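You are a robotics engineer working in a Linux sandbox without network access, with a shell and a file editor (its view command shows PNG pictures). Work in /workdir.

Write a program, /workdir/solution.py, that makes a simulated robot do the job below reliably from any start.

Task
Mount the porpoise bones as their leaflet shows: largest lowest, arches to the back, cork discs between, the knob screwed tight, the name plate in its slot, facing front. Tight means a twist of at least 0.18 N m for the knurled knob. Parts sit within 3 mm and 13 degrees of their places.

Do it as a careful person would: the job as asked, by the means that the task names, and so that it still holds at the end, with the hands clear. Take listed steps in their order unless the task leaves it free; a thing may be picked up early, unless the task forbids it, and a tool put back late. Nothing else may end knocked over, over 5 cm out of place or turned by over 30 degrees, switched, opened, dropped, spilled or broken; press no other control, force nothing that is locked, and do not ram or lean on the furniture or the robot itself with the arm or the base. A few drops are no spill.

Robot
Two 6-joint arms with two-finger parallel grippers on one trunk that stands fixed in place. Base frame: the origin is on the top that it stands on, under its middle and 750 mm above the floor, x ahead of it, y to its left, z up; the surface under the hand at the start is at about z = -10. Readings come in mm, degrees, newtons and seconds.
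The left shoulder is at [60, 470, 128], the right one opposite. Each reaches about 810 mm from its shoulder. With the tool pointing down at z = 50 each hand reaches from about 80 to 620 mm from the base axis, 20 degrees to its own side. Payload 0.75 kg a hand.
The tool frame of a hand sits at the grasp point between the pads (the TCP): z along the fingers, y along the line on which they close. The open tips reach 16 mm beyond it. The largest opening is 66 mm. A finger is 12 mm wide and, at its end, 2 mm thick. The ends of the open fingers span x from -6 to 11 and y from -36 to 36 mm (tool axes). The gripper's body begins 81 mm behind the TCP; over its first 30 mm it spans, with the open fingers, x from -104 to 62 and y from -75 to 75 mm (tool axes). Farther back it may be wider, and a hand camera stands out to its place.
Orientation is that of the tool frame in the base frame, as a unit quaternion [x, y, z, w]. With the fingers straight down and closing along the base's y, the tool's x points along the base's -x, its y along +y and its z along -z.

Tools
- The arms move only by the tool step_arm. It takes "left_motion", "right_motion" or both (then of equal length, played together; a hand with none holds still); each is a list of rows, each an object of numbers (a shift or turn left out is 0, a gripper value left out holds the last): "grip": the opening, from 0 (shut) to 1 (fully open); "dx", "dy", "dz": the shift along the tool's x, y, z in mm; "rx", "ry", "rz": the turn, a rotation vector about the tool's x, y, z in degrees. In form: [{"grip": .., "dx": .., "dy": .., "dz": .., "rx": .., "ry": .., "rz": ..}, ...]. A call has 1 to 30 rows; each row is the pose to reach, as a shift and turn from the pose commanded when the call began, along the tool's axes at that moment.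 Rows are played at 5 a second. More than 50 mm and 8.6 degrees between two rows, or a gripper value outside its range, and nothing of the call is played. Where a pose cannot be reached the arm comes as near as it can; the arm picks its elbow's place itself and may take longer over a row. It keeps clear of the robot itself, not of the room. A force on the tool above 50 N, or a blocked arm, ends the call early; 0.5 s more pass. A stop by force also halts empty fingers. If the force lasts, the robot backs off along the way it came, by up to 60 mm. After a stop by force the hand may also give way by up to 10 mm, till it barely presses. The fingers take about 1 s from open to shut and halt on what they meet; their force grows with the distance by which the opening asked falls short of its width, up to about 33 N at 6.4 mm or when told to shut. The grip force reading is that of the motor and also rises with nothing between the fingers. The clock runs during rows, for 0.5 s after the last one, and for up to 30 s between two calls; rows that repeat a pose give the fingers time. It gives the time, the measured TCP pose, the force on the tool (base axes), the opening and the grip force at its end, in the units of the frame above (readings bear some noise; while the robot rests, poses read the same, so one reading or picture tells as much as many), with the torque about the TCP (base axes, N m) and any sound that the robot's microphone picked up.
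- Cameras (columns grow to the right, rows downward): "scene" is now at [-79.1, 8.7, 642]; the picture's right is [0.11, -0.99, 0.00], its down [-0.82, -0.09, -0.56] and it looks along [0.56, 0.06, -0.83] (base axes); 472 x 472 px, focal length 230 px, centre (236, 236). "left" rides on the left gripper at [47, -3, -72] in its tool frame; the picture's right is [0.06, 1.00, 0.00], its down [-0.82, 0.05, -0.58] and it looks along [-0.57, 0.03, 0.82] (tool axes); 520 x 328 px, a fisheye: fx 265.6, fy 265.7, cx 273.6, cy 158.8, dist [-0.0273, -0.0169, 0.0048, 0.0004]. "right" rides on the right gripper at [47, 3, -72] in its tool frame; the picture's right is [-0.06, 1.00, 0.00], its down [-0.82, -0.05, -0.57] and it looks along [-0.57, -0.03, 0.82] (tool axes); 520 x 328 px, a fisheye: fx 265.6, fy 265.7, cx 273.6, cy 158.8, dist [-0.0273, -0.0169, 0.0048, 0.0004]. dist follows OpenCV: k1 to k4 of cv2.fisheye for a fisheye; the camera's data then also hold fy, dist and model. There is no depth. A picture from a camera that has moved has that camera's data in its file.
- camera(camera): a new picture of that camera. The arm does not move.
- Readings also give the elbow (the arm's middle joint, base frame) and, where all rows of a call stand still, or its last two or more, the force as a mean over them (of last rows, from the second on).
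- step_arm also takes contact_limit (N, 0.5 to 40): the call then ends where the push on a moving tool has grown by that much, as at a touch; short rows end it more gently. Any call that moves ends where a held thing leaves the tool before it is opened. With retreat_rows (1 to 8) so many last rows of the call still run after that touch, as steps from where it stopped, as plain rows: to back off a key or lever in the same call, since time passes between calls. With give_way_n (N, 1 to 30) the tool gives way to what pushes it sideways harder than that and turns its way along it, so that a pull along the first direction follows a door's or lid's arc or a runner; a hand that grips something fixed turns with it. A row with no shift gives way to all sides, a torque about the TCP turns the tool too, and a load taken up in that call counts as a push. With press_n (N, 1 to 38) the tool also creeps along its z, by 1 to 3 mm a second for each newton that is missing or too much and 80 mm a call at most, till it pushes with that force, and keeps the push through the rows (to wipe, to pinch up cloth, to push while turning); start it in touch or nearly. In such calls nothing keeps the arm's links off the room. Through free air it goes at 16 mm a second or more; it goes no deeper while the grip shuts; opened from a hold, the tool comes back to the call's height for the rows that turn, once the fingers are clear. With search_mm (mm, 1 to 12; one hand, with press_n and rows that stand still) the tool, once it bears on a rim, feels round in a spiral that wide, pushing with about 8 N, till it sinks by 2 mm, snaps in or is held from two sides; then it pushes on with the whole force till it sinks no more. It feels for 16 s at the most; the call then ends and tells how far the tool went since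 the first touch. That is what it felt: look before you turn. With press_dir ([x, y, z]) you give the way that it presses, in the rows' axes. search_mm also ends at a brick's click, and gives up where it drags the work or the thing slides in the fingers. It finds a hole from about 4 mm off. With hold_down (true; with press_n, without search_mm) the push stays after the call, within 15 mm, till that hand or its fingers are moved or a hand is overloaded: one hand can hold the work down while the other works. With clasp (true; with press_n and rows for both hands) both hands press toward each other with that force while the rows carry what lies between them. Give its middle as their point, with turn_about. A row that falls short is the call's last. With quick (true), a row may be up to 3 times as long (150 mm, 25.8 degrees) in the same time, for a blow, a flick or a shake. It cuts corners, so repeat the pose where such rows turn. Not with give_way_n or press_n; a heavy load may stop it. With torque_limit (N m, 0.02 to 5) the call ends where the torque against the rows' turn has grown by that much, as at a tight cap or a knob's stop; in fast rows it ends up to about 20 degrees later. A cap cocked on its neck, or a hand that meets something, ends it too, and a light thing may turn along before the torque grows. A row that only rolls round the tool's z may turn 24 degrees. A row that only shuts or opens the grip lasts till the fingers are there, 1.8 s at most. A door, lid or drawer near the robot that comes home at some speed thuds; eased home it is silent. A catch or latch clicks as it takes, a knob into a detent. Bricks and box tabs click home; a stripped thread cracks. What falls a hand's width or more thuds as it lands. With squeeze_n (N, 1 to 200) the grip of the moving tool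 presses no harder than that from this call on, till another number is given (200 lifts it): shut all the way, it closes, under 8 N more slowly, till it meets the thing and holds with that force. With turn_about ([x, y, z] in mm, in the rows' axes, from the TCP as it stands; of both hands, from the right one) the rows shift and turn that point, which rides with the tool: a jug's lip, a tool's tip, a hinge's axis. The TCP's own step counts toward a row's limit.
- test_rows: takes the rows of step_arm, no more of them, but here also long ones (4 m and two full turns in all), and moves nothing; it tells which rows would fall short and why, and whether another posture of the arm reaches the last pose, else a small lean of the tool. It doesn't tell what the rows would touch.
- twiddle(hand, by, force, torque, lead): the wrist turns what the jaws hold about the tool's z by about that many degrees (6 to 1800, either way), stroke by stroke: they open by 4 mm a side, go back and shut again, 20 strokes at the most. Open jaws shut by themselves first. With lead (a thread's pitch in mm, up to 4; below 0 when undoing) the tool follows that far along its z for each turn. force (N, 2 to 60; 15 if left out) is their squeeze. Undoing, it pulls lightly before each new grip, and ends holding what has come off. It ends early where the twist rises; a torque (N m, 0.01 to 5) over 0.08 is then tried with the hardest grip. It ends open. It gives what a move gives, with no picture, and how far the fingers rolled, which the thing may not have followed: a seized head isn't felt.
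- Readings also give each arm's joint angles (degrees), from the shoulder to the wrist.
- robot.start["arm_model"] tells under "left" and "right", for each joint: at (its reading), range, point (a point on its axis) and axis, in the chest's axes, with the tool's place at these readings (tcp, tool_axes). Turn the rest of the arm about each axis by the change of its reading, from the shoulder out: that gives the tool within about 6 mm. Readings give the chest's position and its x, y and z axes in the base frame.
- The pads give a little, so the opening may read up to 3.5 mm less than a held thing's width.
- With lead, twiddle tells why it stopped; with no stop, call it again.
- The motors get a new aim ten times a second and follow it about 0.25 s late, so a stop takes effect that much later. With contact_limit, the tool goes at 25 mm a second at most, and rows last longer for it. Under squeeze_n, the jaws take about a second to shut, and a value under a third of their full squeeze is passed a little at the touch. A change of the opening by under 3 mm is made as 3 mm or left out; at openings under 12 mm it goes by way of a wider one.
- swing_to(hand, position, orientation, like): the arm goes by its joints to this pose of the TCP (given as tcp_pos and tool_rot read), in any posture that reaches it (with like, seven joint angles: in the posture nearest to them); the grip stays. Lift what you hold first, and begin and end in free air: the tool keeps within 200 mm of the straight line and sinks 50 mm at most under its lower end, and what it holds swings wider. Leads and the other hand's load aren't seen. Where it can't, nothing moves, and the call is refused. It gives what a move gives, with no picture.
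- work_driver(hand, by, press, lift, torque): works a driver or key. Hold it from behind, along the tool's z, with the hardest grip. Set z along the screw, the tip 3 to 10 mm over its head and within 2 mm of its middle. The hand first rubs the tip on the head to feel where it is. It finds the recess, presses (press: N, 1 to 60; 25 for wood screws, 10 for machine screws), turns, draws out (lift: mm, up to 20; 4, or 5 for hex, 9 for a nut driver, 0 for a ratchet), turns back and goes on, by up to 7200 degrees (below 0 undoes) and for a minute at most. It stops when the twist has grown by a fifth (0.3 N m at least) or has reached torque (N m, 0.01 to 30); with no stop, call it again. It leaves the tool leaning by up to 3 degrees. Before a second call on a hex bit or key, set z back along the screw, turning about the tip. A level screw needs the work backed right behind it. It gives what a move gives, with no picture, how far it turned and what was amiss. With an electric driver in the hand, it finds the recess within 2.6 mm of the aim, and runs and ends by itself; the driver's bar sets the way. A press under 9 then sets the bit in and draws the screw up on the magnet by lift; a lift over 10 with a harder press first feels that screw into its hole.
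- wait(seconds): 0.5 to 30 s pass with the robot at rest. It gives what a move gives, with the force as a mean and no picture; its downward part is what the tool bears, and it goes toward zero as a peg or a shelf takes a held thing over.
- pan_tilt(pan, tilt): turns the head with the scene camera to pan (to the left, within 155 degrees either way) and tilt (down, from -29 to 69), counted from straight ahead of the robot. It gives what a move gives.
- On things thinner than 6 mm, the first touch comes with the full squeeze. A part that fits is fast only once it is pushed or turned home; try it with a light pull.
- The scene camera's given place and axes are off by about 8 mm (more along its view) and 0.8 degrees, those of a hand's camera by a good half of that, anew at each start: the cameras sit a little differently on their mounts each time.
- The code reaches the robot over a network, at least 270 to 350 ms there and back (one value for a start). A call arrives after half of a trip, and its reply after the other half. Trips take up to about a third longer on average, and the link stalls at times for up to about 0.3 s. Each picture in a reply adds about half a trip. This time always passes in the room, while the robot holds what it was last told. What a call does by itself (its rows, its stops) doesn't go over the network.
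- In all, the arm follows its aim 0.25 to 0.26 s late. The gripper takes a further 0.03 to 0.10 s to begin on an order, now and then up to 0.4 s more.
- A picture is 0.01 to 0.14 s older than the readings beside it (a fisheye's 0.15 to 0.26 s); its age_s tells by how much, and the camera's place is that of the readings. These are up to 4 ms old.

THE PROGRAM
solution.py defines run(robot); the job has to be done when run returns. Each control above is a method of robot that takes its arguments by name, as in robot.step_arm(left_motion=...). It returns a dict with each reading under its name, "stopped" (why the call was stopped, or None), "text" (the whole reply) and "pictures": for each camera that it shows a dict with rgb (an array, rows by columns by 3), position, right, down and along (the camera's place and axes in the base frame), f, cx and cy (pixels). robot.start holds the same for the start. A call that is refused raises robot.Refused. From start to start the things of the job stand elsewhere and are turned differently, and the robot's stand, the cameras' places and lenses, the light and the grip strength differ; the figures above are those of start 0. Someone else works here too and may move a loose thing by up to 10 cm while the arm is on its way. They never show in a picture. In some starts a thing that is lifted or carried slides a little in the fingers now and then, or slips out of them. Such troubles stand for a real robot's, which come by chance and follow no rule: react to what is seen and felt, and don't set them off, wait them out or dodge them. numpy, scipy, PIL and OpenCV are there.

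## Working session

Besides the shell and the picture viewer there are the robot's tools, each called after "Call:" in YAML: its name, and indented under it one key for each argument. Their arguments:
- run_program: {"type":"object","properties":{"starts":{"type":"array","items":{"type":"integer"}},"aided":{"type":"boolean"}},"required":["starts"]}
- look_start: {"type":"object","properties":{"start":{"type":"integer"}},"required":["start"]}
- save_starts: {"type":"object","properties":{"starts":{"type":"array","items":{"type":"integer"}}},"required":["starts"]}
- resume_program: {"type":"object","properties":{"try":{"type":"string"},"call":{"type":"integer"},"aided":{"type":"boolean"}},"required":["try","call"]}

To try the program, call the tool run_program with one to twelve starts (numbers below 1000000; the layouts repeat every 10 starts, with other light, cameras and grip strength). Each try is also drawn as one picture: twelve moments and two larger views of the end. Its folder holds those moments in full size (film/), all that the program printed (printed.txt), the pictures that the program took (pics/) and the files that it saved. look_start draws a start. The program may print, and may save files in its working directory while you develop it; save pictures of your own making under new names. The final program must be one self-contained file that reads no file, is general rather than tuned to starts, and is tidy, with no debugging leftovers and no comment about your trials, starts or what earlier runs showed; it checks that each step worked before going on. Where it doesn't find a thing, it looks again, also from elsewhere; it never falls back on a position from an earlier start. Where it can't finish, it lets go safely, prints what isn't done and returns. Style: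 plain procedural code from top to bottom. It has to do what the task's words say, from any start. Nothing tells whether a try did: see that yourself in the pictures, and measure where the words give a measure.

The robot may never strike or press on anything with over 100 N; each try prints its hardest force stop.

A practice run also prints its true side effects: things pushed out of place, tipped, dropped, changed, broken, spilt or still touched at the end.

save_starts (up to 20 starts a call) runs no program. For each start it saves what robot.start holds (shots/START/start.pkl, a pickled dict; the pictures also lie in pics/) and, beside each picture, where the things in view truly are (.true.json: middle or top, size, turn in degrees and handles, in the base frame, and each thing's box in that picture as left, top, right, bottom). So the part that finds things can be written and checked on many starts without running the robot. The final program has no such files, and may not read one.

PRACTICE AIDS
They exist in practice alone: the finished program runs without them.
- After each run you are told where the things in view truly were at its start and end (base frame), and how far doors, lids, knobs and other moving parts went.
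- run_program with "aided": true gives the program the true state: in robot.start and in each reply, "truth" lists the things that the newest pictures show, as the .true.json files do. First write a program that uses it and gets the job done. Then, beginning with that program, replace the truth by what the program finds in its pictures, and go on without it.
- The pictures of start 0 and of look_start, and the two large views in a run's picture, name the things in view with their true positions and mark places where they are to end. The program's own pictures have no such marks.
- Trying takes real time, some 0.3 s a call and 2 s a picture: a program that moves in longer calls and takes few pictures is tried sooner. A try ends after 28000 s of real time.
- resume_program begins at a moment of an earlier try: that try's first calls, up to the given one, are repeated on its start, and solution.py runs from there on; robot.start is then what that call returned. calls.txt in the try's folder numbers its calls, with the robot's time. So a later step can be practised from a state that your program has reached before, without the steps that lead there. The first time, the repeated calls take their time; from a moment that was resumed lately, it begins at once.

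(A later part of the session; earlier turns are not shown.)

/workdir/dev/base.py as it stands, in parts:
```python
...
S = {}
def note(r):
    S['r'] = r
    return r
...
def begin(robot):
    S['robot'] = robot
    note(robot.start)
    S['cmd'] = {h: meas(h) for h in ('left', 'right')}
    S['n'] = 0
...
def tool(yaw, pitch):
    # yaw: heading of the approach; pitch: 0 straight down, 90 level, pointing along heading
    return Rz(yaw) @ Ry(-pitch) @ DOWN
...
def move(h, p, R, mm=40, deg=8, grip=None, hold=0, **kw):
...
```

View /workdir/v/a.png

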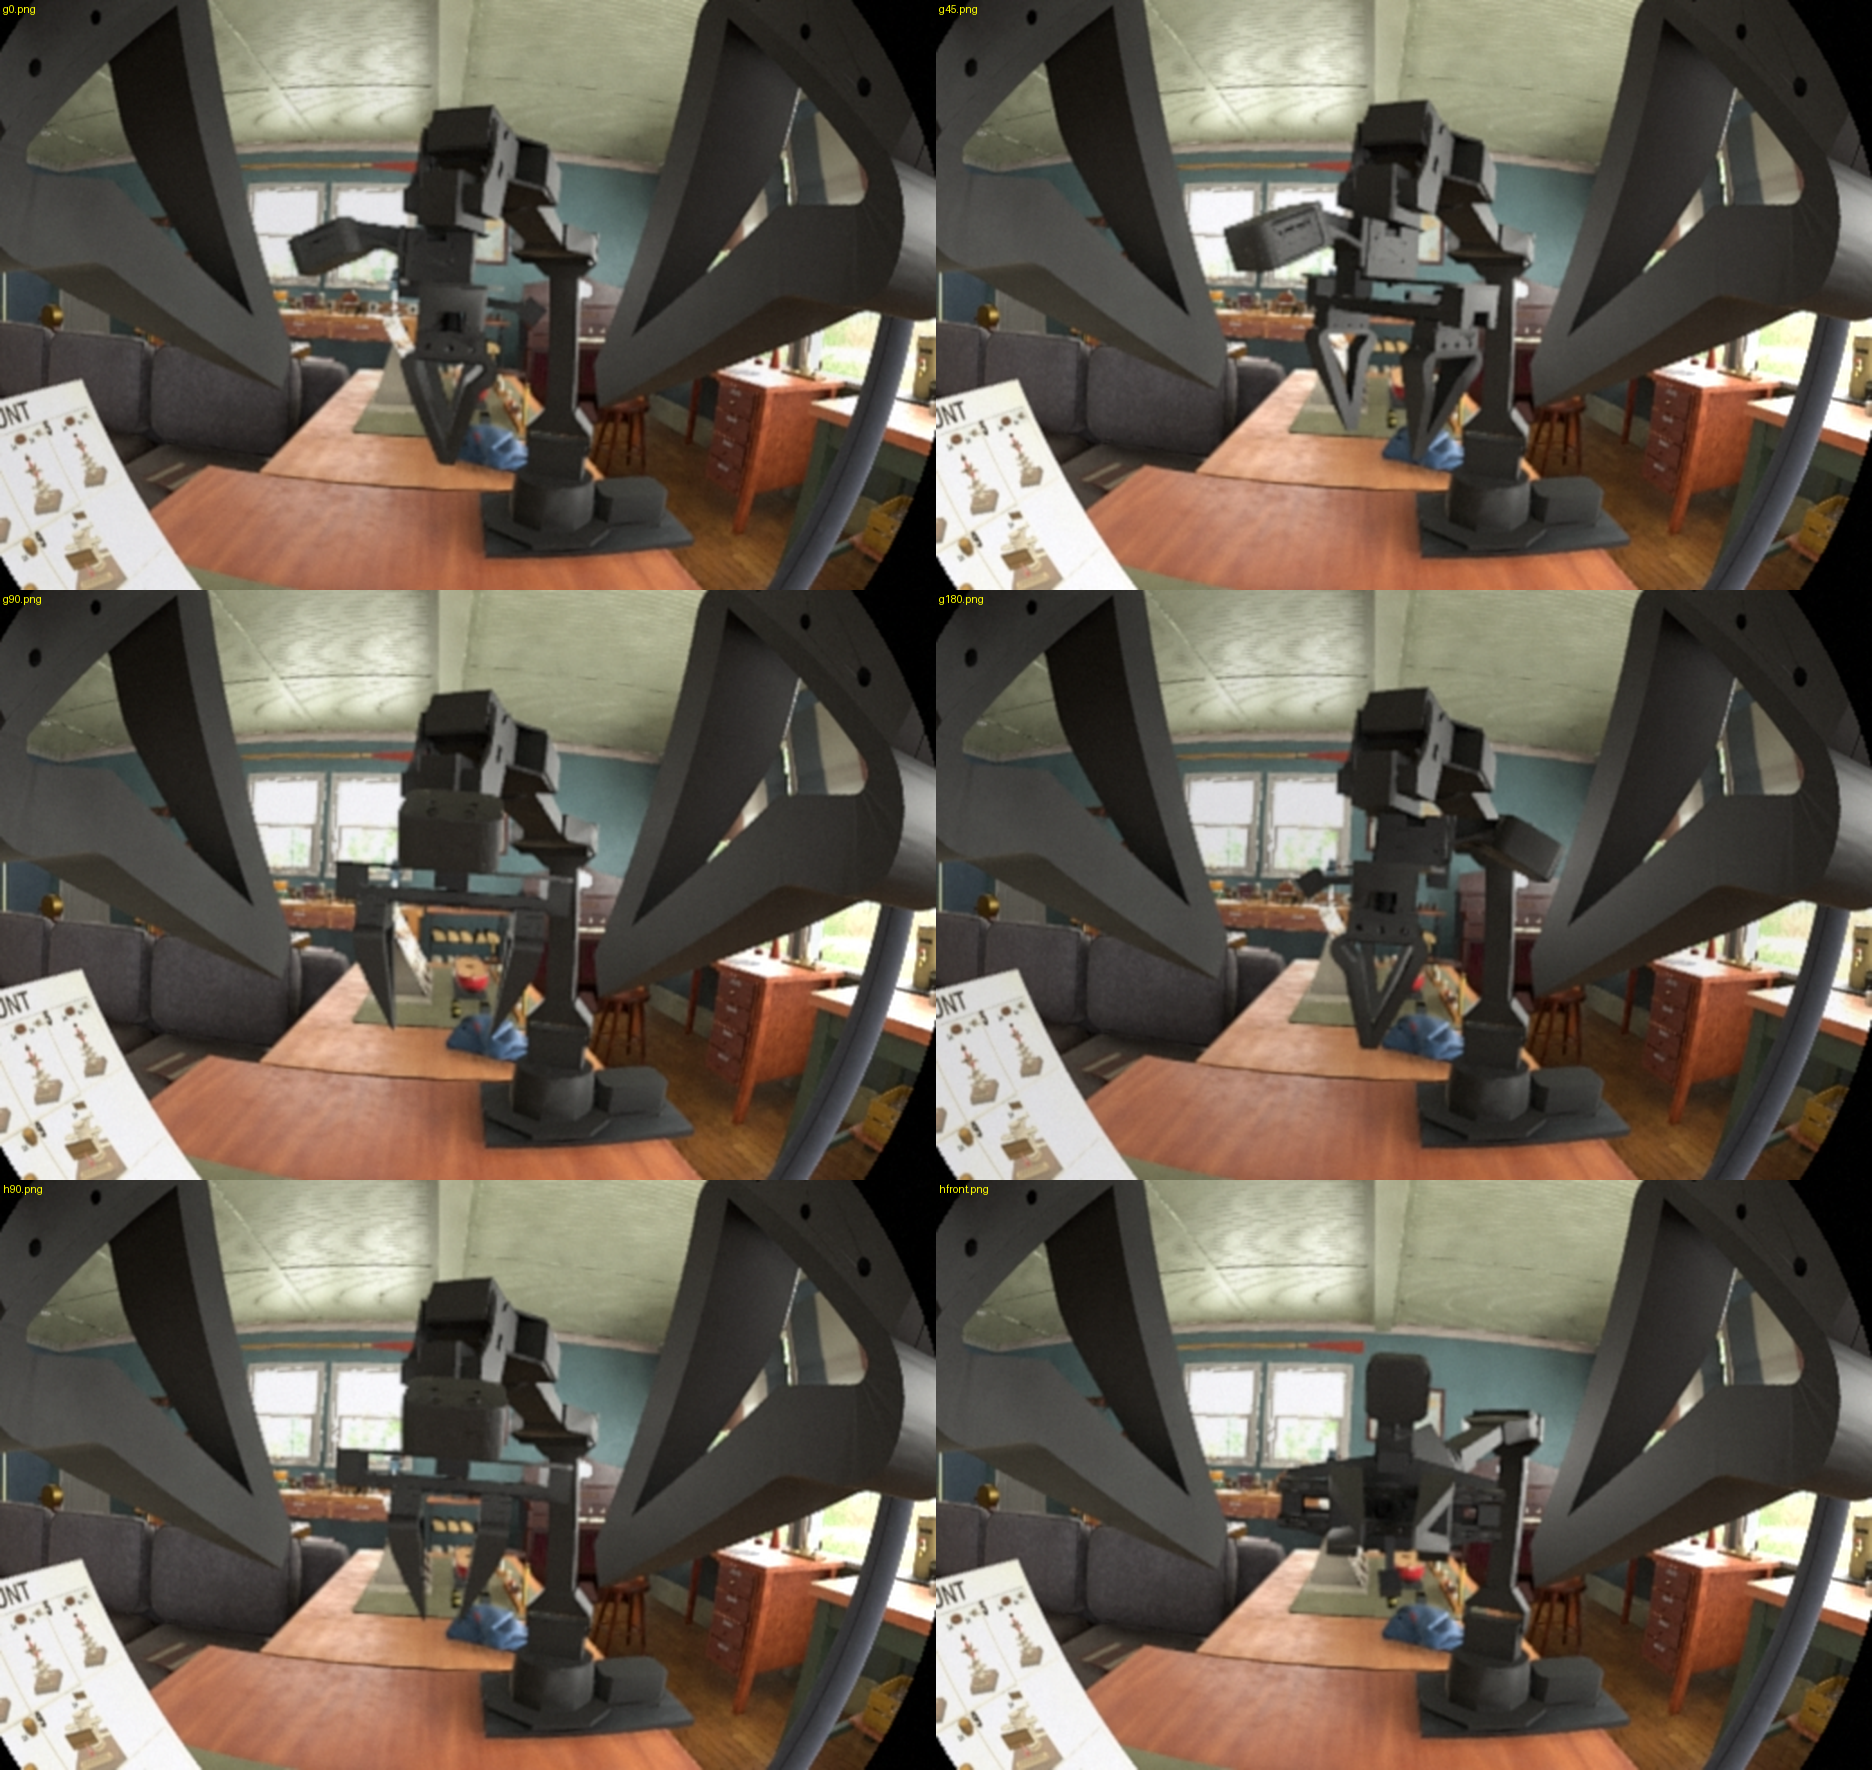

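View /workdir/v/b.png

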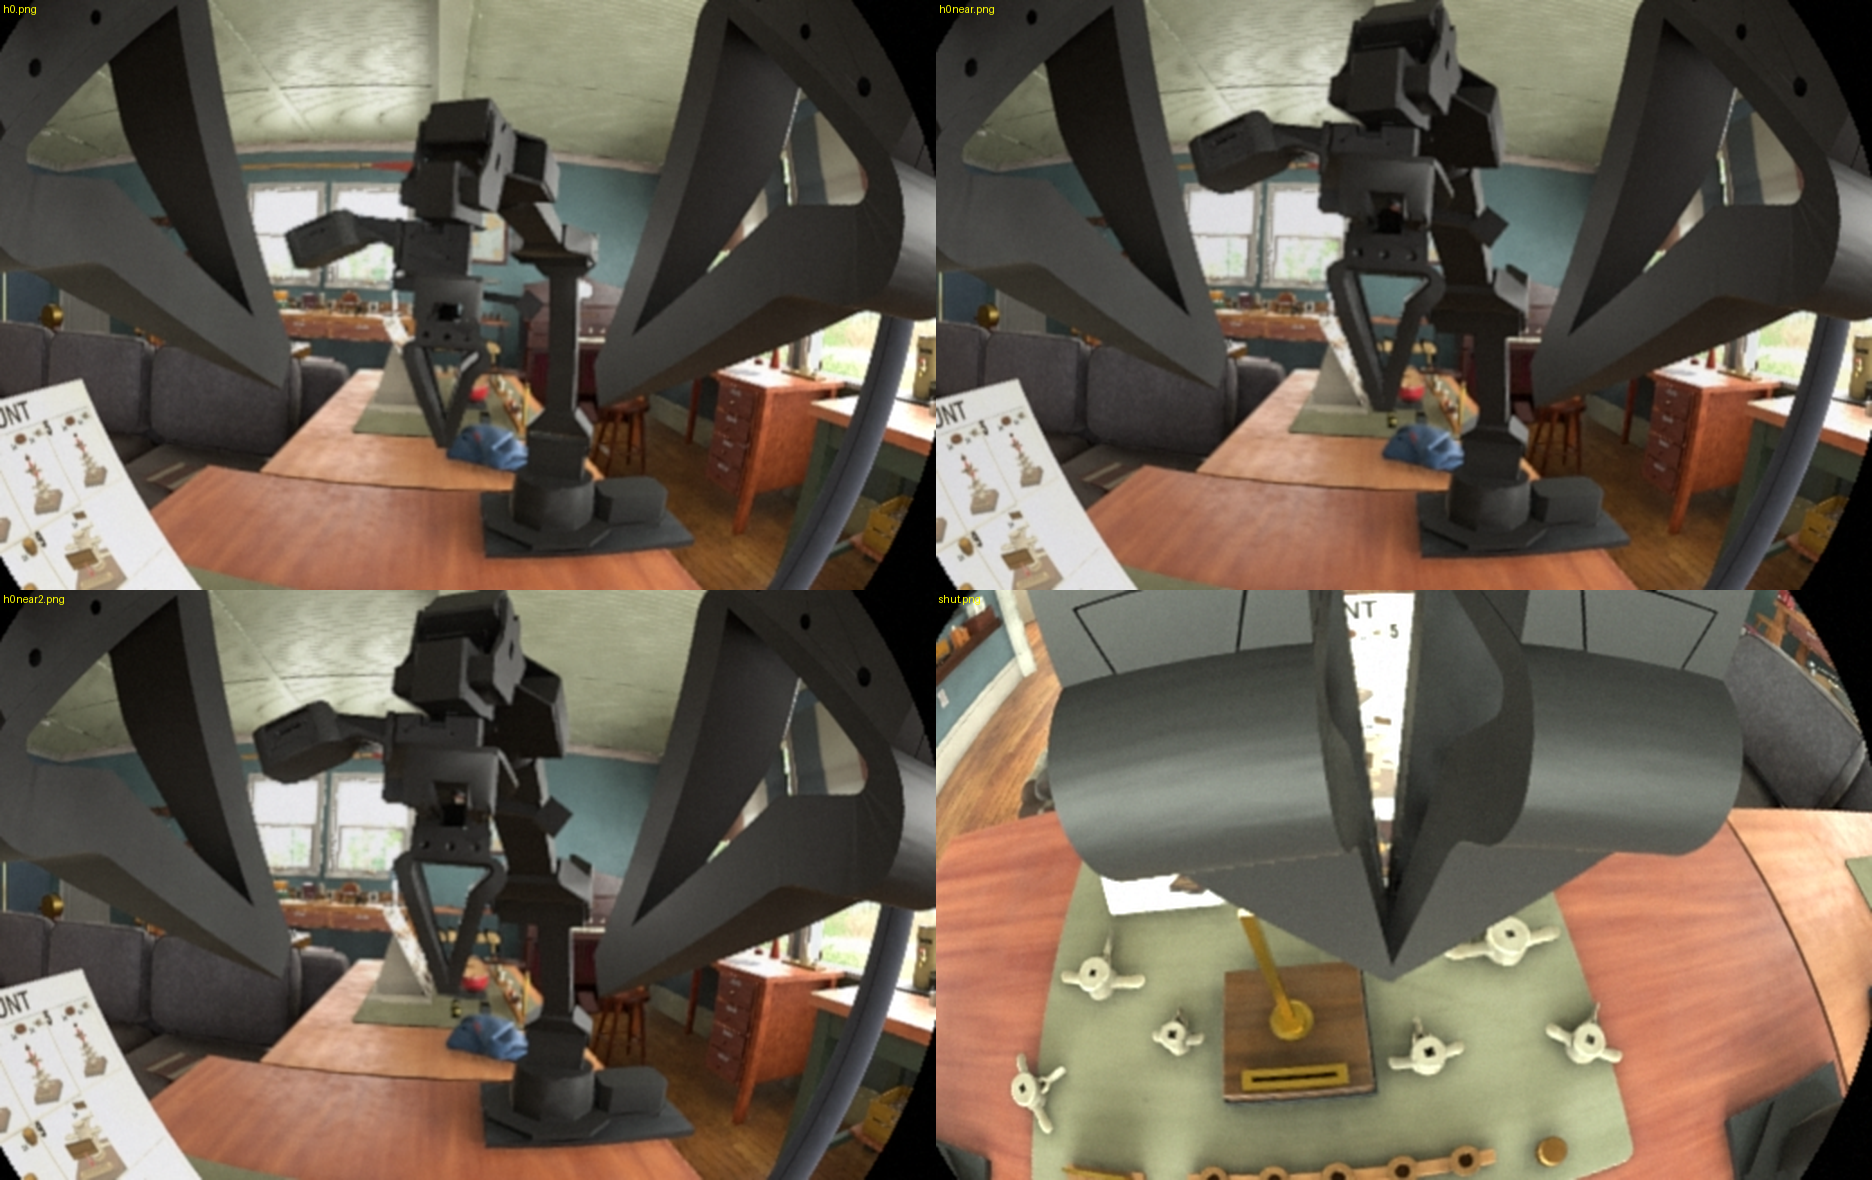

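```bash
cd /workdir && cat >> dev/base.py <<'EOF'

# ---- kinematics
J6 = [0, 1, 3, 4, 5, 6]
def fk(h, q, model=None, jac=False):
    m = (model or S['robot'].start['arm_model'])[h]
    R = np.eye(3); t = np.array([0, 0, 128.2]); ax = []; pt = []
    for k, j in enumerate(J6):
        a = np.array(m['axis'][j]); a = a/np.linalg.norm(a); c = np.array(m['point'][j])
        ax.append(R@a); pt.append(R@c+t)
        Rj = Rot.from_rotvec(a*np.radians(q[k]-m['at'][j])).as_matrix()
        t = R@(c-Rj@c)+t; R = R@Rj
    p = R@np.array(m['tcp'])+t
    u, _, vt = np.linalg.svd(np.array(m['tool_axes']).T)
    Rt = R@u@vt
    if not jac: return p, Rt
    J = np.array([np.r_[np.cross(a, p-c)*np.pi/180, a] for a, c in zip(ax, pt)]).T
    return p, Rt, J
def ik(h, p, R, q0, model=None):
    q = np.array(q0, float)
    for i in range(60):
        pp, RR, J = fk(h, q, model, True)
        e = np.r_[p-pp, Rot.from_matrix(R@RR.T).as_rotvec(degrees=True)]
        if np.abs(e).max() < 1e-3: break
        dq = np.linalg.solve(J.T@J+1e-4*np.eye(6), J.T@e)
        q += dq*min(1, 15/np.abs(dq).max())
    return q, np.abs(e).max()
def joints(h, r=None):
    return np.array((r or S['r'])[h+'_joint angles'])[J6]
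EOF
cat > dev/e3.py <<'EOF'
LOG = []
def mv(h, p, R, pic=False, tag='', **kw):
    r = move(h, p, R, **kw)
    e = dict(h=h, p=np.array(p, float), R=R, r={k: v for k, v in r.items() if k not in ('text', 'pictures')}, tag=tag)
    if pic:
        rr = note(S['robot'].camera(camera=h))
        e['pic'] = rr['pictures'][h]; e['r2'] = {k: v for k, v in rr.items() if k not in ('text', 'pictures')}
    LOG.append(e)
def run(robot):
    begin(robot)
    rng = np.random.default_rng(0)
    mv('left', [250, 330, 300], tool(0, 0))
    h = 'right'
    mv(h, [250, -200, 260], tool(40, 35), hold=3)
    p = np.array([250., -110, 200]); R = tool(40, 35)
    mv(h, p, R, hold=3)
    q0, _ = ik(h, p, R, joints(h))
    # single joint staircases
    for j in range(6):
        for d in (0.5, 1, 1.5, 2, 2.2, 2.4, 2.2, 2, 1.5, 1, 0.5, 0, -0.5, -1, 0):
            q = q0.copy(); q[j] += d
            mv(h, *fk(h, q), tag='j%d' % j, hold=1, pic=d in (2.4, -1) or (d == 1))
    for i in range(50):
        pp = np.array([rng.uniform(170, 270), rng.uniform(-260, -100), rng.uniform(70, 260)])
        mv(h, pp, tool(rng.uniform(0, 60), rng.uniform(0, 40)), pic=True, tag='rand', hold=3)
    pickle.dump(dict(log=LOG, model=robot.start['arm_model']), open('log.pkl', 'wb'))
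EOF
cat dev/base.py dev/e3.py > solution.py
```

```text
(no output)
```

Call:
run_program:
  starts: [0]

```text
start 0: the program ran to its end; ended at 276 s after 217 calls; force stops 0; side effects: none; picture: runs/005_start0/film.png
truly, at the start (base frame, mm): largest vertebra middle [414.0, -162.0, 8.0], turned -84.0 degrees; cork disc middle [192.0, 98.0, 7.0], turned -88.0 degrees; second largest vertebra middle [395.0, 231.0, 8.0], turned -94.0 degrees; cork disc middle [193.0, 50.0, 7.0], turned -88.0 degrees; third largest vertebra middle [261.0, 284.0, 7.0], turned -144.0 degrees; cork disc middle [195.0, 2.0, 7.0], turned -88.0 degrees; third smallest vertebra middle [293.0, -224.0, 7.0], turned -123.0 degrees; cork disc middle [197.0, -47.0, 7.0], turned -88.0 degrees; second smallest vertebra middle [302.0, -75.0, 6.0], turned -81.0 degrees; cork disc middle [199.0, -95.0, 7.0], turned -88.0 degrees; smallest vertebra middle [325.0, 137.0, 6.0], turned -93.0 degrees; name plate middle [182.0, 205.0, 9.0], turned -88.0 degrees; knurled knob middle [193.0, -164.0, 6.0], turned -33.0 degrees; bone display stand middle [320.0, 31.0, 95.0], turned -88.0 degrees; tail bone project board middle [407.0, 35.0, -3.0], turned -88.0 degrees; tail bone leaflet middle [555.0, 43.0, 122.0], turned -88.0 degrees
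truly, at the end (base frame, mm): largest vertebra middle [414.0, -162.0, 8.0], turned -84.0 degrees; cork disc middle [192.0, 98.0, 7.0], turned -88.0 degrees; second largest vertebra middle [395.0, 231.0, 8.0], turned -94.0 degrees; cork disc middle [193.0, 50.0, 7.0], turned -88.0 degrees; third largest vertebra middle [261.0, 284.0, 7.0], turned -144.0 degrees; cork disc middle [195.0, 2.0, 7.0], turned -88.0 degrees; third smallest vertebra middle [293.0, -224.0, 7.0], turned -123.0 degrees; cork disc middle [197.0, -47.0, 7.0], turned -88.0 degrees; second smallest vertebra middle [302.0, -75.0, 6.0], turned -81.0 degrees; cork disc middle [199.0, -95.0, 7.0], turned -88.0 degrees; smallest vertebra middle [325.0, 137.0, 6.0], turned -93.0 degrees; name plate middle [182.0, 205.0, 9.0], turned -88.0 degrees; knurled knob middle [193.0, -164.0, 6.0], turned -33.0 degrees; bone display stand middle [320.0, 31.0, 95.0], turned -88.0 degrees; tail bone project board middle [407.0, 35.0, -3.0], turned -88.0 degrees; tail bone leaflet middle [555.0, 43.0, 122.0], turned -88.0 degrees
 [] t 214.6
move right [ 261.  -253.1  226.3] err [-1.6  3.3 -1.6] rot [-0.1 -0.1 -0.2] F [0.8, 1.7, 1.0] w 66.0 None [] t 217.1
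move right [ 171.  -201.6   84.9] err [ 7.1 -1.9  1.7] rot [ 0.3 -0.9 -0.4] F [0.1, -0.3, -0.3] w 66.0 None [] t 220.0
move right [ 240.3 -109.    94.1] err [-1.2 -3.8 -1.2] rot [-0.5 -0.4 -0.1] F [-1.7, -2.7, -0.3] w 66.0 None [] t 222.6
move right [ 208.1 -191.2  162.9] err [ 1.5 -0.1 -0.7] rot [-0.  -0.2 -0.3] F [1.5, 2.7, 1.6] w 66.0 None [] t 225.4
move right [ 200.9 -216.8  234. ] err [-0.8 -3.4 -6.7] rot [-1.2 -0.2 -0. ] F [0.5, -0.6, -1.9] w 66.0 None [] t 227.8
move right [ 204.4 -100.8  130. ] err [ 4.  -5.9 -1.6] rot [-0.9 -0.4 -0.2] F [-0.3, -2.9, -0.4] w 66.0 None [] t 231.0
move right [ 251.2 -153.1  252.1] err [-3.  -3.7 -9.5] rot [-1.1  0.2 -0.1] F [0.8, 0.2, -1.4] w 66.0 None [] t 234.2
move right [ 256.1 -220.5   96.8] err [ 0.9 -0.2  5.8] rot [ 0.4 -0.7  0.4] F [-0.5, 1.3, 1.3] w 66.0 None [] t 237.1
move right [ 186.7 -196.7  242.9] err [-0.4 -3.2 -3.2] rot [-0.6 -0.5 -0.1] F [-0.3, -1.6, -1.9] w 66.0 None [] t 240.3
move right [ 189.4 -175.8  169.5] err [3.8 2.4 3. ] rot [ 0.5 -0.6 -0.1] F [-0.4, 0.7, 0.6] w 66.0 None [] t 243.2
move right [ 227.1 -259.   216.8] err [-1.4 -0.9 -4.9] rot [-0.6  0.2 -0.2] F [-0.9, -0.9, -1.4] w 66.0 None [] t 246.5
move right [ 202.  -230.   197.8] err [-0.5 -2.  -3. ] rot [-0.7 -0.6 -0.1] F [0.1, -1.6, -0.9] w 66.0 None [] t 249.7
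move right [ 230.2 -106.    83.7] err [-0.4 -6.2 -1.9] rot [-0.7 -0.5 -0.2] F [0.4, -2.3, -0.2] w 66.0 None [] t 252.6
move right [ 187.7 -197.9   82. ] err [ 1.1  2.8 -1.5] rot [-0.2 -0.4 -0.2] F [0.3, 1.7, -1.4] w 66.0 None [] t 255.3
move right [ 209.5 -120.2  159.7] err [-1.3 -3.9 -8.6] rot [-1.7 -0.2 -0.3] F [0.4, 0.2, -1.2] w 66.0 None [] t 258.0
move right [ 261.5 -239.6   84. ] err [-2.2  1.4  4.6] rot [ 0.5 -0.4  0.5] F [1.0, 0.2, 1.3] w 66.0 None [] t 261.4
move right [ 233.4 -180.5  101.1] err [-3.  -2.3 -1.4] rot [-0.  -0.4  0.2] F [-1.1, -2.2, -0.9] w 66.0 None [] t 264.6
move right [ 241.1 -186.3  166.4] err [-4.7 -3.8 -1.5] rot [-0.4 -0.3  0.1] F [-1.5, -1.8, -0.6] w 66.0 None [] t 267.0
move right [ 227.9 -228.4  223.5] err [1.3 0.6 0.3] rot [-0.4 -0.6 -0.1] F [0.9, 1.2, 0.6] w 66.0 None [] t 269.9
move right [ 188.3 -105.9  222.2] err [ 3.8 -2.  -5. ] rot [-0.6 -0.8 -0. ] F [-0.6, -2.9, -1.7] w 66.0 None [] t 272.6
move right [ 230.3 -155.2  243.6] err [-2.2 -0.6 -7.5] rot [-1.7 -0.   0.6] F [-1.0, -0.3, -1.4] w 66.0 None [] t 275.3
```

```bash
cd /workdir; cat > dev/a3.py <<'EOF'
import sys; sys.path.insert(0,'dev')
from base import *
np.set_printoptions(precision=2,suppress=True,linewidth=200)
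D=pickle.load(open('runs/005_start0/log.pkl','rb')); M=D['model']
prev=None
for e in D['log'][1:]:
    h=e['h']; r=e['r']
    qr=joints(h,r)
    qc,_=ik(h,e['p'],e['R'],qr,M)
    qm,_=ik(h,np.array(r[h+'_tcp_pos']),Rot.from_quat(r[h+'_tool_rot']).as_matrix(),qr,M)
    if prev is not None:
        if e['tag'].startswith('j'):
            j=int(e['tag'][1]); print(e['tag'],'dcmd %.2f dmeas %.2f'%((qc-prev[0])[j],(qm-prev[1])[j]),'lag',qc-qm)
        elif e['tag']=='rand': print(e['tag'],'dcmd',np.round(qc-prev[0]),'lag',qc-qm, 'lag*sign', (qc-qm)*np.sign(qc-prev[0]))
    prev=qc,qm
EOF
python3 dev/a3.py
```

```text
j0 dcmd 0.50 dmeas 0.55 lag [ 0.09  0.13 -0.55  0.73 -0.27 -0.45]
j0 dcmd 0.50 dmeas 0.11 lag [ 0.49  0.13 -0.56  0.36  0.07 -0.3 ]
j0 dcmd 0.50 dmeas 0.75 lag [ 0.24  0.15 -0.56  0.79  0.06 -0.34]
j0 dcmd 0.50 dmeas 0.59 lag [ 0.15  0.12 -0.54  0.71 -0.18 -0.36]
j0 dcmd 0.20 dmeas 0.23 lag [ 0.11  0.09 -0.55  0.79 -0.14 -0.64]
j0 dcmd 0.20 dmeas 0.05 lag [ 0.27  0.08 -0.47  0.58 -0.45 -0.55]
j0 dcmd -0.20 dmeas -0.02 lag [ 0.08  0.17 -0.62  0.46 -0.24 -0.26]
j0 dcmd -0.20 dmeas 0.04 lag [-0.15  0.13 -0.55  0.47 -0.27 -0.29]
j0 dcmd -0.50 dmeas -0.08 lag [-0.57  0.11 -0.56  0.88 -0.08 -0.26]
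j0 dcmd -0.50 dmeas -0.74 lag [-0.33  0.1  -0.52  0.62  0.01 -0.1 ]
j0 dcmd -0.50 dmeas -0.24 lag [-0.59 -0.01 -0.47  0.78 -0.38 -0.4 ]
j0 dcmd -0.50 dmeas -0.67 lag [-0.42 -0.07 -0.43  0.7  -0.35 -0.45]
j0 dcmd -0.50 dmeas -0.50 lag [-0.42 -0.06 -0.43  0.72 -0.03 -0.4 ]
j0 dcmd -0.50 dmeas -0.62 lag [-0.29 -0.09 -0.35  0.74 -0.3  -0.11]
j0 dcmd 1.00 dmeas 0.49 lag [ 0.21 -0.08 -0.35  0.67 -0.3  -0.3 ]
j1 dcmd 0.50 dmeas 0.04 lag [ 0.19  0.38 -0.35  0.55 -0.35 -0.29]
j1 dcmd 0.50 dmeas 0.59 lag [ 0.16  0.29 -0.47  0.56 -0.13 -0.27]
j1 dcmd 0.50 dmeas 0.64 lag [ 0.1   0.14 -0.35  0.51 -0.37 -0.15]
j1 dcmd 0.50 dmeas 0.40 lag [-0.06  0.25 -0.47  0.87 -0.41 -0.5 ]
j1 dcmd 0.20 dmeas 0.23 lag [-0.02  0.22 -0.38  0.77 -0.32 -0.46]
j1 dcmd 0.20 dmeas 0.19 lag [-0.03  0.23 -0.38  0.97 -0.1  -0.65]
j1 dcmd -0.20 dmeas -0.00 lag [-0.03  0.03 -0.39  1.01 -0.11 -0.77]
j1 dcmd -0.20 dmeas -0.00 lag [-0.08 -0.16 -0.42  1.02 -0.33 -0.67]
j1 dcmd -0.50 dmeas -0.03 lag [-0.11 -0.63 -0.41  0.92 -0.21 -0.79]
j1 dcmd -0.50 dmeas -0.17 lag [-0.04 -0.96 -0.34  0.49 -0.25 -0.33]
j1 dcmd -0.50 dmeas -0.57 lag [-0.03 -0.88 -0.41  0.81 -0.14 -0.5 ]
j1 dcmd -0.50 dmeas -0.65 lag [ 0.04 -0.73 -0.4   0.23  0.03 -0.14]
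j1 dcmd -0.50 dmeas -0.43 lag [-0.1  -0.8  -0.42  1.05 -0.33 -0.73]
j1 dcmd -0.50 dmeas -0.49 lag [-0.07 -0.81 -0.37  0.42 -0.24 -0.32]
j1 dcmd 1.00 dmeas -0.03 lag [-0.05  0.22 -0.38  0.7  -0.2  -0.28]
j2 dcmd 0.50 dmeas 0.06 lag [-0.04  0.1   0.06  0.94 -0.02 -0.3 ]
j2 dcmd 0.50 dmeas 0.36 lag [-0.04  0.11  0.2   0.73  0.01 -0.3 ]
j2 dcmd 0.50 dmeas 0.46 lag [-0.08  0.05  0.24  0.81 -0.1  -0.49]
j2 dcmd 0.50 dmeas 0.38 lag [-0.08  0.13  0.37  0.81 -0.24 -0.44]
j2 dcmd 0.20 dmeas 0.44 lag [ 0.02  0.12  0.12  0.66 -0.01 -0.31]
j2 dcmd 0.20 dmeas 0.26 lag [-0.    0.1   0.06  0.63  0.03 -0.49]
j2 dcmd -0.20 dmeas 0.07 lag [-0.01  0.13 -0.21  0.65  0.07 -0.51]
j2 dcmd -0.20 dmeas -0.07 lag [-0.07  0.02 -0.34  0.82 -0.4  -0.61]
j2 dcmd -0.50 dmeas -0.21 lag [-0.05  0.08 -0.62  0.8  -0.26 -0.68]
j2 dcmd -0.50 dmeas -0.47 lag [-0.08  0.02 -0.66  0.82 -0.31 -0.61]
j2 dcmd -0.50 dmeas -0.24 lag [-0.09  0.05 -0.92  0.77 -0.05 -0.67]
j2 dcmd -0.50 dmeas -0.74 lag [-0.14  0.05 -0.68  0.9  -0.24 -0.7 ]
j2 dcmd -0.50 dmeas -0.17 lag [-0.11 -0.   -1.02  0.71  0.14 -0.59]
j2 dcmd -0.50 dmeas -0.76 lag [-0.07 -0.01 -0.75  0.55  0.04 -0.28]
j2 dcmd 1.00 dmeas -0.06 lag [-0.07 -0.05  0.31  0.58 -0.27 -0.39]
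j3 dcmd 0.50 dmeas 0.50 lag [-0.1  -0.04  0.26  0.58 -0.17 -0.46]
j3 dcmd 0.50 dmeas 0.40 lag [-0.07 -0.02  0.19  0.68 -0.03 -0.27]
j3 dcmd 0.50 dmeas 0.60 lag [-0.12 -0.04  0.18  0.58 -0.32 -0.43]
j3 dcmd 0.50 dmeas 0.36 lag [-0.13 -0.06  0.22  0.72 -0.21 -0.66]
j3 dcmd 0.20 dmeas 0.00 lag [-0.13 -0.06  0.22  0.92 -0.21 -0.66]
j3 dcmd 0.20 dmeas 0.00 lag [-0.13 -0.06  0.22  1.12 -0.21 -0.66]
j3 dcmd -0.20 dmeas 0.00 lag [-0.12 -0.04  0.2   0.92 -0.21 -0.65]
j3 dcmd -0.20 dmeas -0.01 lag [-0.13 -0.06  0.2   0.73 -0.2  -0.67]
j3 dcmd -0.50 dmeas -0.35 lag [-0.1  -0.04  0.2   0.58 -0.25 -0.64]
j3 dcmd -0.50 dmeas -0.44 lag [-0.07 -0.04  0.12  0.52 -0.07 -0.73]
j3 dcmd -0.50 dmeas -0.46 lag [-0.1  -0.07  0.28  0.48 -0.26 -0.55]
j3 dcmd -0.50 dmeas -0.23 lag [-0.08 -0.04  0.22  0.21 -0.08 -0.53]
j3 dcmd -0.50 dmeas -0.29 lag [-0.05  0.01  0.13  0.   -0.33  0.05]
j3 dcmd -0.50 dmeas -1.25 lag [-0.06 -0.04  0.21  0.75 -0.4  -0.37]
j3 dcmd 1.00 dmeas 1.09 lag [-0.11 -0.04  0.13  0.66 -0.14 -0.52]
j4 dcmd 0.50 dmeas -0.01 lag [-0.09 -0.02  0.12  0.64  0.37 -0.49]
j4 dcmd 0.50 dmeas 0.60 lag [-0.08 -0.02  0.01  0.78  0.27 -0.37]
j4 dcmd 0.50 dmeas 0.83 lag [-0.05 -0.05  0.04  0.26 -0.06  0.12]
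j4 dcmd 0.50 dmeas 0.53 lag [-0.05 -0.09  0.11  0.46 -0.09 -0.12]
j4 dcmd 0.20 dmeas 0.23 lag [-0.18 -0.06  0.02  0.7  -0.12 -0.49]
j4 dcmd 0.20 dmeas 0.00 lag [-0.18 -0.06  0.02  0.7   0.08 -0.49]
j4 dcmd -0.20 dmeas 0.00 lag [-0.18 -0.06  0.02  0.7  -0.12 -0.49]
j4 dcmd -0.20 dmeas 0.00 lag [-0.18 -0.06  0.02  0.7  -0.32 -0.49]
j4 dcmd -0.50 dmeas -0.90 lag [-0.13 -0.06 -0.06  0.85  0.08 -0.36]
j4 dcmd -0.50 dmeas -0.11 lag [-0.09 -0.02 -0.09  0.75 -0.31 -0.3 ]
j4 dcmd -0.50 dmeas -0.46 lag [-0.13 -0.02 -0.14  0.86 -0.35 -0.45]
j4 dcmd -0.50 dmeas -0.52 lag [-0.09 -0.04 -0.09  0.79 -0.34 -0.34]
j4 dcmd -0.50 dmeas -0.57 lag [-0.1  -0.06 -0.08  0.6  -0.27 -0.33]
j4 dcmd -0.50 dmeas -0.64 lag [-0.1  -0.02 -0.1   0.54 -0.13 -0.35]
j4 dcmd 1.00 dmeas 1.09 lag [-0.09 -0.1  -0.    0.88 -0.22 -0.51]
j5 dcmd 0.50 dmeas 0.22 lag [-0.09 -0.02 -0.13  1.   -0.05 -0.23]
j5 dcmd 0.50 dmeas 0.34 lag [-0.06 -0.02 -0.1   0.65  0.01 -0.06]
j5 dcmd 0.50 dmeas 0.78 lag [-0.08 -0.02 -0.13  0.93  0.07 -0.35]
j5 dcmd 0.50 dmeas 0.15 lag [-0.07 -0.09 -0.06  0.62 -0.43  0.  ]
j5 dcmd 0.20 dmeas 0.00 lag [-0.07 -0.09 -0.06  0.62 -0.43  0.2 ]
j5 dcmd 0.20 dmeas 0.72 lag [-0.06 -0.05 -0.1   0.74 -0.17 -0.31]
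j5 dcmd -0.20 dmeas 0.00 lag [-0.06 -0.05 -0.1   0.74 -0.17 -0.51]
j5 dcmd -0.20 dmeas -0.08 lag [-0.12 -0.   -0.16  0.61  0.02 -0.64]
j5 dcmd -0.50 dmeas -0.26 lag [-0.02  0.02 -0.16  0.8   0.09 -0.88]
j5 dcmd -0.50 dmeas -1.00 lag [-0.06 -0.06 -0.07  0.34 -0.14 -0.38]
j5 dcmd -0.50 dmeas -0.10 lag [-0.01  0.01 -0.18  0.65  0.14 -0.78]
j5 dcmd -0.50 dmeas -0.54 lag [-0.07 -0.04 -0.12  0.77  0.1  -0.75]
j5 dcmd -0.50 dmeas -0.54 lag [-0.06 -0.03 -0.13  0.75 -0.   -0.71]
j5 dcmd -0.50 dmeas -0.36 lag [-0.01 -0.05 -0.07  0.71 -0.06 -0.84]
j5 dcmd 1.00 dmeas 0.00 lag [-0.01 -0.05 -0.07  0.71 -0.06  0.16]
rand dcmd [  5.   2.  23. -19.   2.  60.] lag [ 0.46 -0.01  0.75  0.36  0.06  0.25] lag*sign [ 0.46 -0.01  0.75 -0.36  0.06  0.25]
rand dcmd [ -8. -11. -15.  15.  -1. -54.] lag [-0.69 -0.21 -0.98  0.84 -0.47 -0.78] lag*sign [0.69 0.21 0.98 0.84 0.47 0.78]
rand dcmd [-2. -8. -1.  1. 25. 20.] lag [ 0.04 -0.11 -0.82  0.23  0.22  0.55] lag*sign [-0.04  0.11  0.82  0.23  0.22  0.55]
rand dcmd [ 12.  22. -13.  11.  -5.  -4.] lag [ 0.06  0.67 -1.51  0.67  0.13 -0.56] lag*sign [ 0.06  0.67  1.51  0.67 -0.13  0.56]
rand dcmd [ -3. -30.  24.  -0.  -5. -24.] lag [-0.68  0.22 -0.38  0.87  0.16 -1.04] lag*sign [ 0.68 -0.22 -0.38 -0.87 -0.16  1.04]
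rand dcmd [  0.  26. -33.   1.   5.  -4.] lag [-0.16  0.36 -1.15  0.76  0.28 -0.46] lag*sign [-0.16  0.36  1.15  0.76  0.28  0.46]
rand dcmd [-15.  -5.  36.   6. -29. -13.] lag [-0.21  0.18  0.27  0.47 -0.21 -0.4 ] lag*sign [ 0.21 -0.18  0.27  0.47  0.21  0.4 ]
rand dcmd [  5.  -5. -25.   7.  36. -14.] lag [-0.54 -0.07 -0.33  0.83 -0.41 -1.08] lag*sign [-0.54  0.07  0.33  0.83 -0.41  1.08]
rand dcmd [-1.  1. 10. -9. -8. 38.] lag [-0.28  0.    0.78  0.31 -0.27  0.29] lag*sign [ 0.28  0.    0.78 -0.31  0.27  0.29]
rand dcmd [  5.  -2.   6. -22.  -4.  29.] lag [ 0.25 -0.62  0.66  0.16 -0.38  0.3 ] lag*sign [ 0.25  0.62  0.66 -0.16  0.38  0.3 ]
rand dcmd [ -9.   4. -18.  22.  18. -19.] lag [-0.62  0.33 -0.68  0.42  0.11 -0.4 ] lag*sign [0.62 0.33 0.68 0.42 0.11 0.4 ]
rand dcmd [ 7.  4. -2. 10.  4. -4.] lag [ 0.07  0.23 -0.4   0.8  -0.07 -0.6 ] lag*sign [ 0.07  0.23  0.4   0.8  -0.07  0.6 ]
rand dcmd [ -5.  -3.  31.  -5. -37. -22.] lag [-0.11 -0.37  1.08  0.53 -0.22 -0.55] lag*sign [ 0.11  0.37  1.08 -0.53  0.22  0.55]
rand dcmd [ -7.  -0. -33.   5.  40.   2.] lag [-0.17 -0.16  0.19  0.39 -0.27  0.44] lag*sign [ 0.17  0.16 -0.19  0.39 -0.27  0.44]
rand dcmd [ 10.  11.  10.  -1. -36. -23.] lag [ 0.23  0.53  0.53  0.7  -0.54 -0.65] lag*sign [ 0.23  0.53  0.53 -0.7   0.54  0.65]
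rand dcmd [ -0. -11.  -9.   1.  22.  -1.] lag [-0.01 -0.1  -1.17  0.61  0.13  0.12] lag*sign [ 0.01  0.1   1.17  0.61  0.13 -0.12]
rand dcmd [ -6.   3.  14.  -1. -15.   5.] lag [ 0.15  0.47  0.23  0.35 -0.02  0.53] lag*sign [-0.15  0.47  0.23 -0.35  0.02  0.53]
rand dcmd [ 15.   5. -17. -23.  17.  58.] lag [ 0.36  0.24 -0.2   0.12 -0.24  0.63] lag*sign [ 0.36  0.24  0.2  -0.12 -0.24  0.63]
rand dcmd [-10.   8.  31. -12. -64. -22.] lag [ 0.22  0.07  0.47  1.46 -0.11 -0.89] lag*sign [-0.22  0.07  0.47 -1.46  0.11  0.89]
rand dcmd [-19. -31. -11.  44.  45. -57.] lag [ 0.13 -0.34 -0.84 -0.07  0.52  0.27] lag*sign [-0.13  0.34  0.84 -0.07  0.52 -0.27]
rand dcmd [12. 10. -7. -5. 19. 11.] lag [-0.1   0.53 -0.86  0.58  0.38  0.11] lag*sign [-0.1   0.53  0.86 -0.58  0.38  0.11]
rand dcmd [ 19.   5.  -5. -28.   3.  75.] lag [ 0.04  0.25 -0.72  0.42 -0.11  0.31] lag*sign [ 0.04  0.25  0.72 -0.42 -0.11  0.31]
rand dcmd [ -5. -11.  17.  -1.  -8.   0.] lag [-0.12 -0.44 -0.06  0.38  0.55  0.1 ] lag*sign [ 0.12  0.44 -0.06 -0.38 -0.55  0.1 ]
rand dcmd [ -5.  36. -19.  29. -11. -62.] lag [-0.35  0.04 -0.37  0.95  0.05 -0.95] lag*sign [ 0.35  0.04  0.37  0.95 -0.05  0.95]
rand dcmd [ -0. -25.  -4.  -5.  23.  16.] lag [-0.1  -0.41 -0.61  0.56 -0.05  0.06] lag*sign [ 0.1   0.41  0.61 -0.56 -0.05  0.06]
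rand dcmd [  9.  19.   7.  -6. -21.  40.] lag [ 0.5   0.09  0.17  0.68 -0.07  0.16] lag*sign [ 0.5   0.09  0.17 -0.68  0.07  0.16]
rand dcmd [-11. -14.  -6.   6.  14. -41.] lag [-0.46 -0.8  -0.14  0.51 -0.3  -0.56] lag*sign [ 0.46  0.8   0.14  0.51 -0.3   0.56]
rand dcmd [  3.   4.   3.   3. -12. -20.] lag [ 0.08 -0.05  1.13  0.91 -0.81 -0.77] lag*sign [ 0.08 -0.05  1.13  0.91  0.81  0.77]
rand dcmd [  2.  -2.  -6. -12.  14.  52.] lag [ 0.31 -0.64 -0.51  0.24  0.09  0.2 ] lag*sign [ 0.31  0.64  0.51 -0.24  0.09  0.2 ]
rand dcmd [-10. -22.  25.  -7. -21. -21.] lag [-1.1  -0.5  -0.    0.89 -0.03 -1.57] lag*sign [ 1.1   0.5  -0.   -0.89  0.03  1.57]
rand dcmd [12. 19.  7. 14. -9. -4.] lag [ 1.05  0.38 -0.15  0.8   0.39  0.19] lag*sign [ 1.05  0.38 -0.15  0.8  -0.39 -0.19]
rand dcmd [ -8.  23. -31.   7.  15. -25.] lag [-0.19  0.45 -0.89  0.62  0.2  -0.49] lag*sign [0.19 0.45 0.89 0.62 0.2  0.49]
rand dcmd [ -0. -37.  32.  -3. -23.  -5.] lag [ 0.04 -0.16 -0.05  0.53  0.25 -0.57] lag*sign [-0.04  0.16 -0.05 -0.53 -0.25  0.57]
rand dcmd [ -0.  -1. -16.   0.  28.   4.] lag [-0.41  0.02 -1.11  0.88  0.1  -0.48] lag*sign [ 0.41 -0.02  1.11  0.88  0.1  -0.48]
rand dcmd [ 21.  30.  -5. -36.  -9.  82.] lag [ 0.49  0.3  -0.86  0.48 -0.16  0.24] lag*sign [ 0.49  0.3   0.86 -0.48  0.16  0.24]
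rand dcmd [-25. -20.  -4.  37.  -1. -88.] lag [-0.45  0.24 -1.71  0.7   0.42 -0.74] lag*sign [ 0.45 -0.24  1.71  0.7  -0.42  0.74]
rand dcmd [ -3.   0.  31. -13. -28.  22.] lag [ 0.15  0.97  0.15 -0.08 -0.31  0.78] lag*sign [-0.15  0.97  0.15  0.08  0.31  0.78]
rand dcmd [ 18.  -6. -26.  -0.  42.  16.] lag [-0.45  0.34 -0.93  0.85  0.03 -0.63] lag*sign [-0.45 -0.34  0.93 -0.85  0.03 -0.63]
rand dcmd [ 14.  12.   9. -26.  -3.  56.] lag [ 0.42 -0.14  0.47  0.7   0.18 -0.02] lag*sign [ 0.42 -0.14  0.47 -0.7  -0.18 -0.02]
rand dcmd [ -41.  -22.    3.   47.   -6. -111.] lag [-0.48 -0.11 -0.69  0.55  0.22 -0.76] lag*sign [ 0.48  0.11 -0.69  0.55 -0.22  0.76]
rand dcmd [ 25.   9.  -3. -26.   7.  78.] lag [-0.61 -0.04 -0.67  0.95 -0.09 -0.94] lag*sign [-0.61 -0.04  0.67 -0.95 -0.09 -0.94]
rand dcmd [  1.  26.  -1. -12. -32.   1.] lag [-0.22  0.44 -1.07  1.16 -0.36 -1.08] lag*sign [-0.22  0.44  1.07 -1.16  0.36 -1.08]
rand dcmd [ -9.  -9.   5.  32.  17. -45.] lag [-0.37 -0.73  0.49  0.61  0.16 -0.92] lag*sign [0.37 0.73 0.49 0.61 0.16 0.92]
rand dcmd [  5.  -6.  -5. -11. -15.   1.] lag [-0.58 -0.61 -0.71  1.57 -0.5  -1.54] lag*sign [-0.58  0.61  0.71 -1.57  0.5  -1.54]
rand dcmd [ -3.   1.  18. -34.   4.  72.] lag [-0.68  0.92 -0.03  0.05 -0.42  0.02] lag*sign [ 0.68  0.92 -0.03 -0.05 -0.42  0.02]
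rand dcmd [ -7.   5. -16.  40.   6. -71.] lag [-0.53  0.57 -0.97  0.59  0.5  -0.69] lag*sign [0.53 0.57 0.97 0.59 0.5  0.69]
rand dcmd [ -4.   0. -15.   5.  22. -14.] lag [-0.64  0.89 -1.28  0.52  0.24 -0.62] lag*sign [0.64 0.89 1.28 0.52 0.24 0.62]
rand dcmd [ 15. -27.  21. -31. -17.  44.] lag [-0.26 -0.37  0.15  0.87 -0.22 -0.45] lag*sign [-0.26  0.37  0.15 -0.87  0.22 -0.45]
rand dcmd [ 11.  24. -23.   2.   8.   9.] lag [ 0.29 -0.18 -0.9   0.92  0.52 -0.16] lag*sign [ 0.29 -0.18  0.9   0.92  0.52 -0.16]
rand dcmd [-5. -1. -3. -4. 13. 16.] lag [-0.52 -0.64 -0.75  0.33 -0.21  0.2 ] lag*sign [ 0.52  0.64  0.75 -0.33 -0.21  0.2 ]
```

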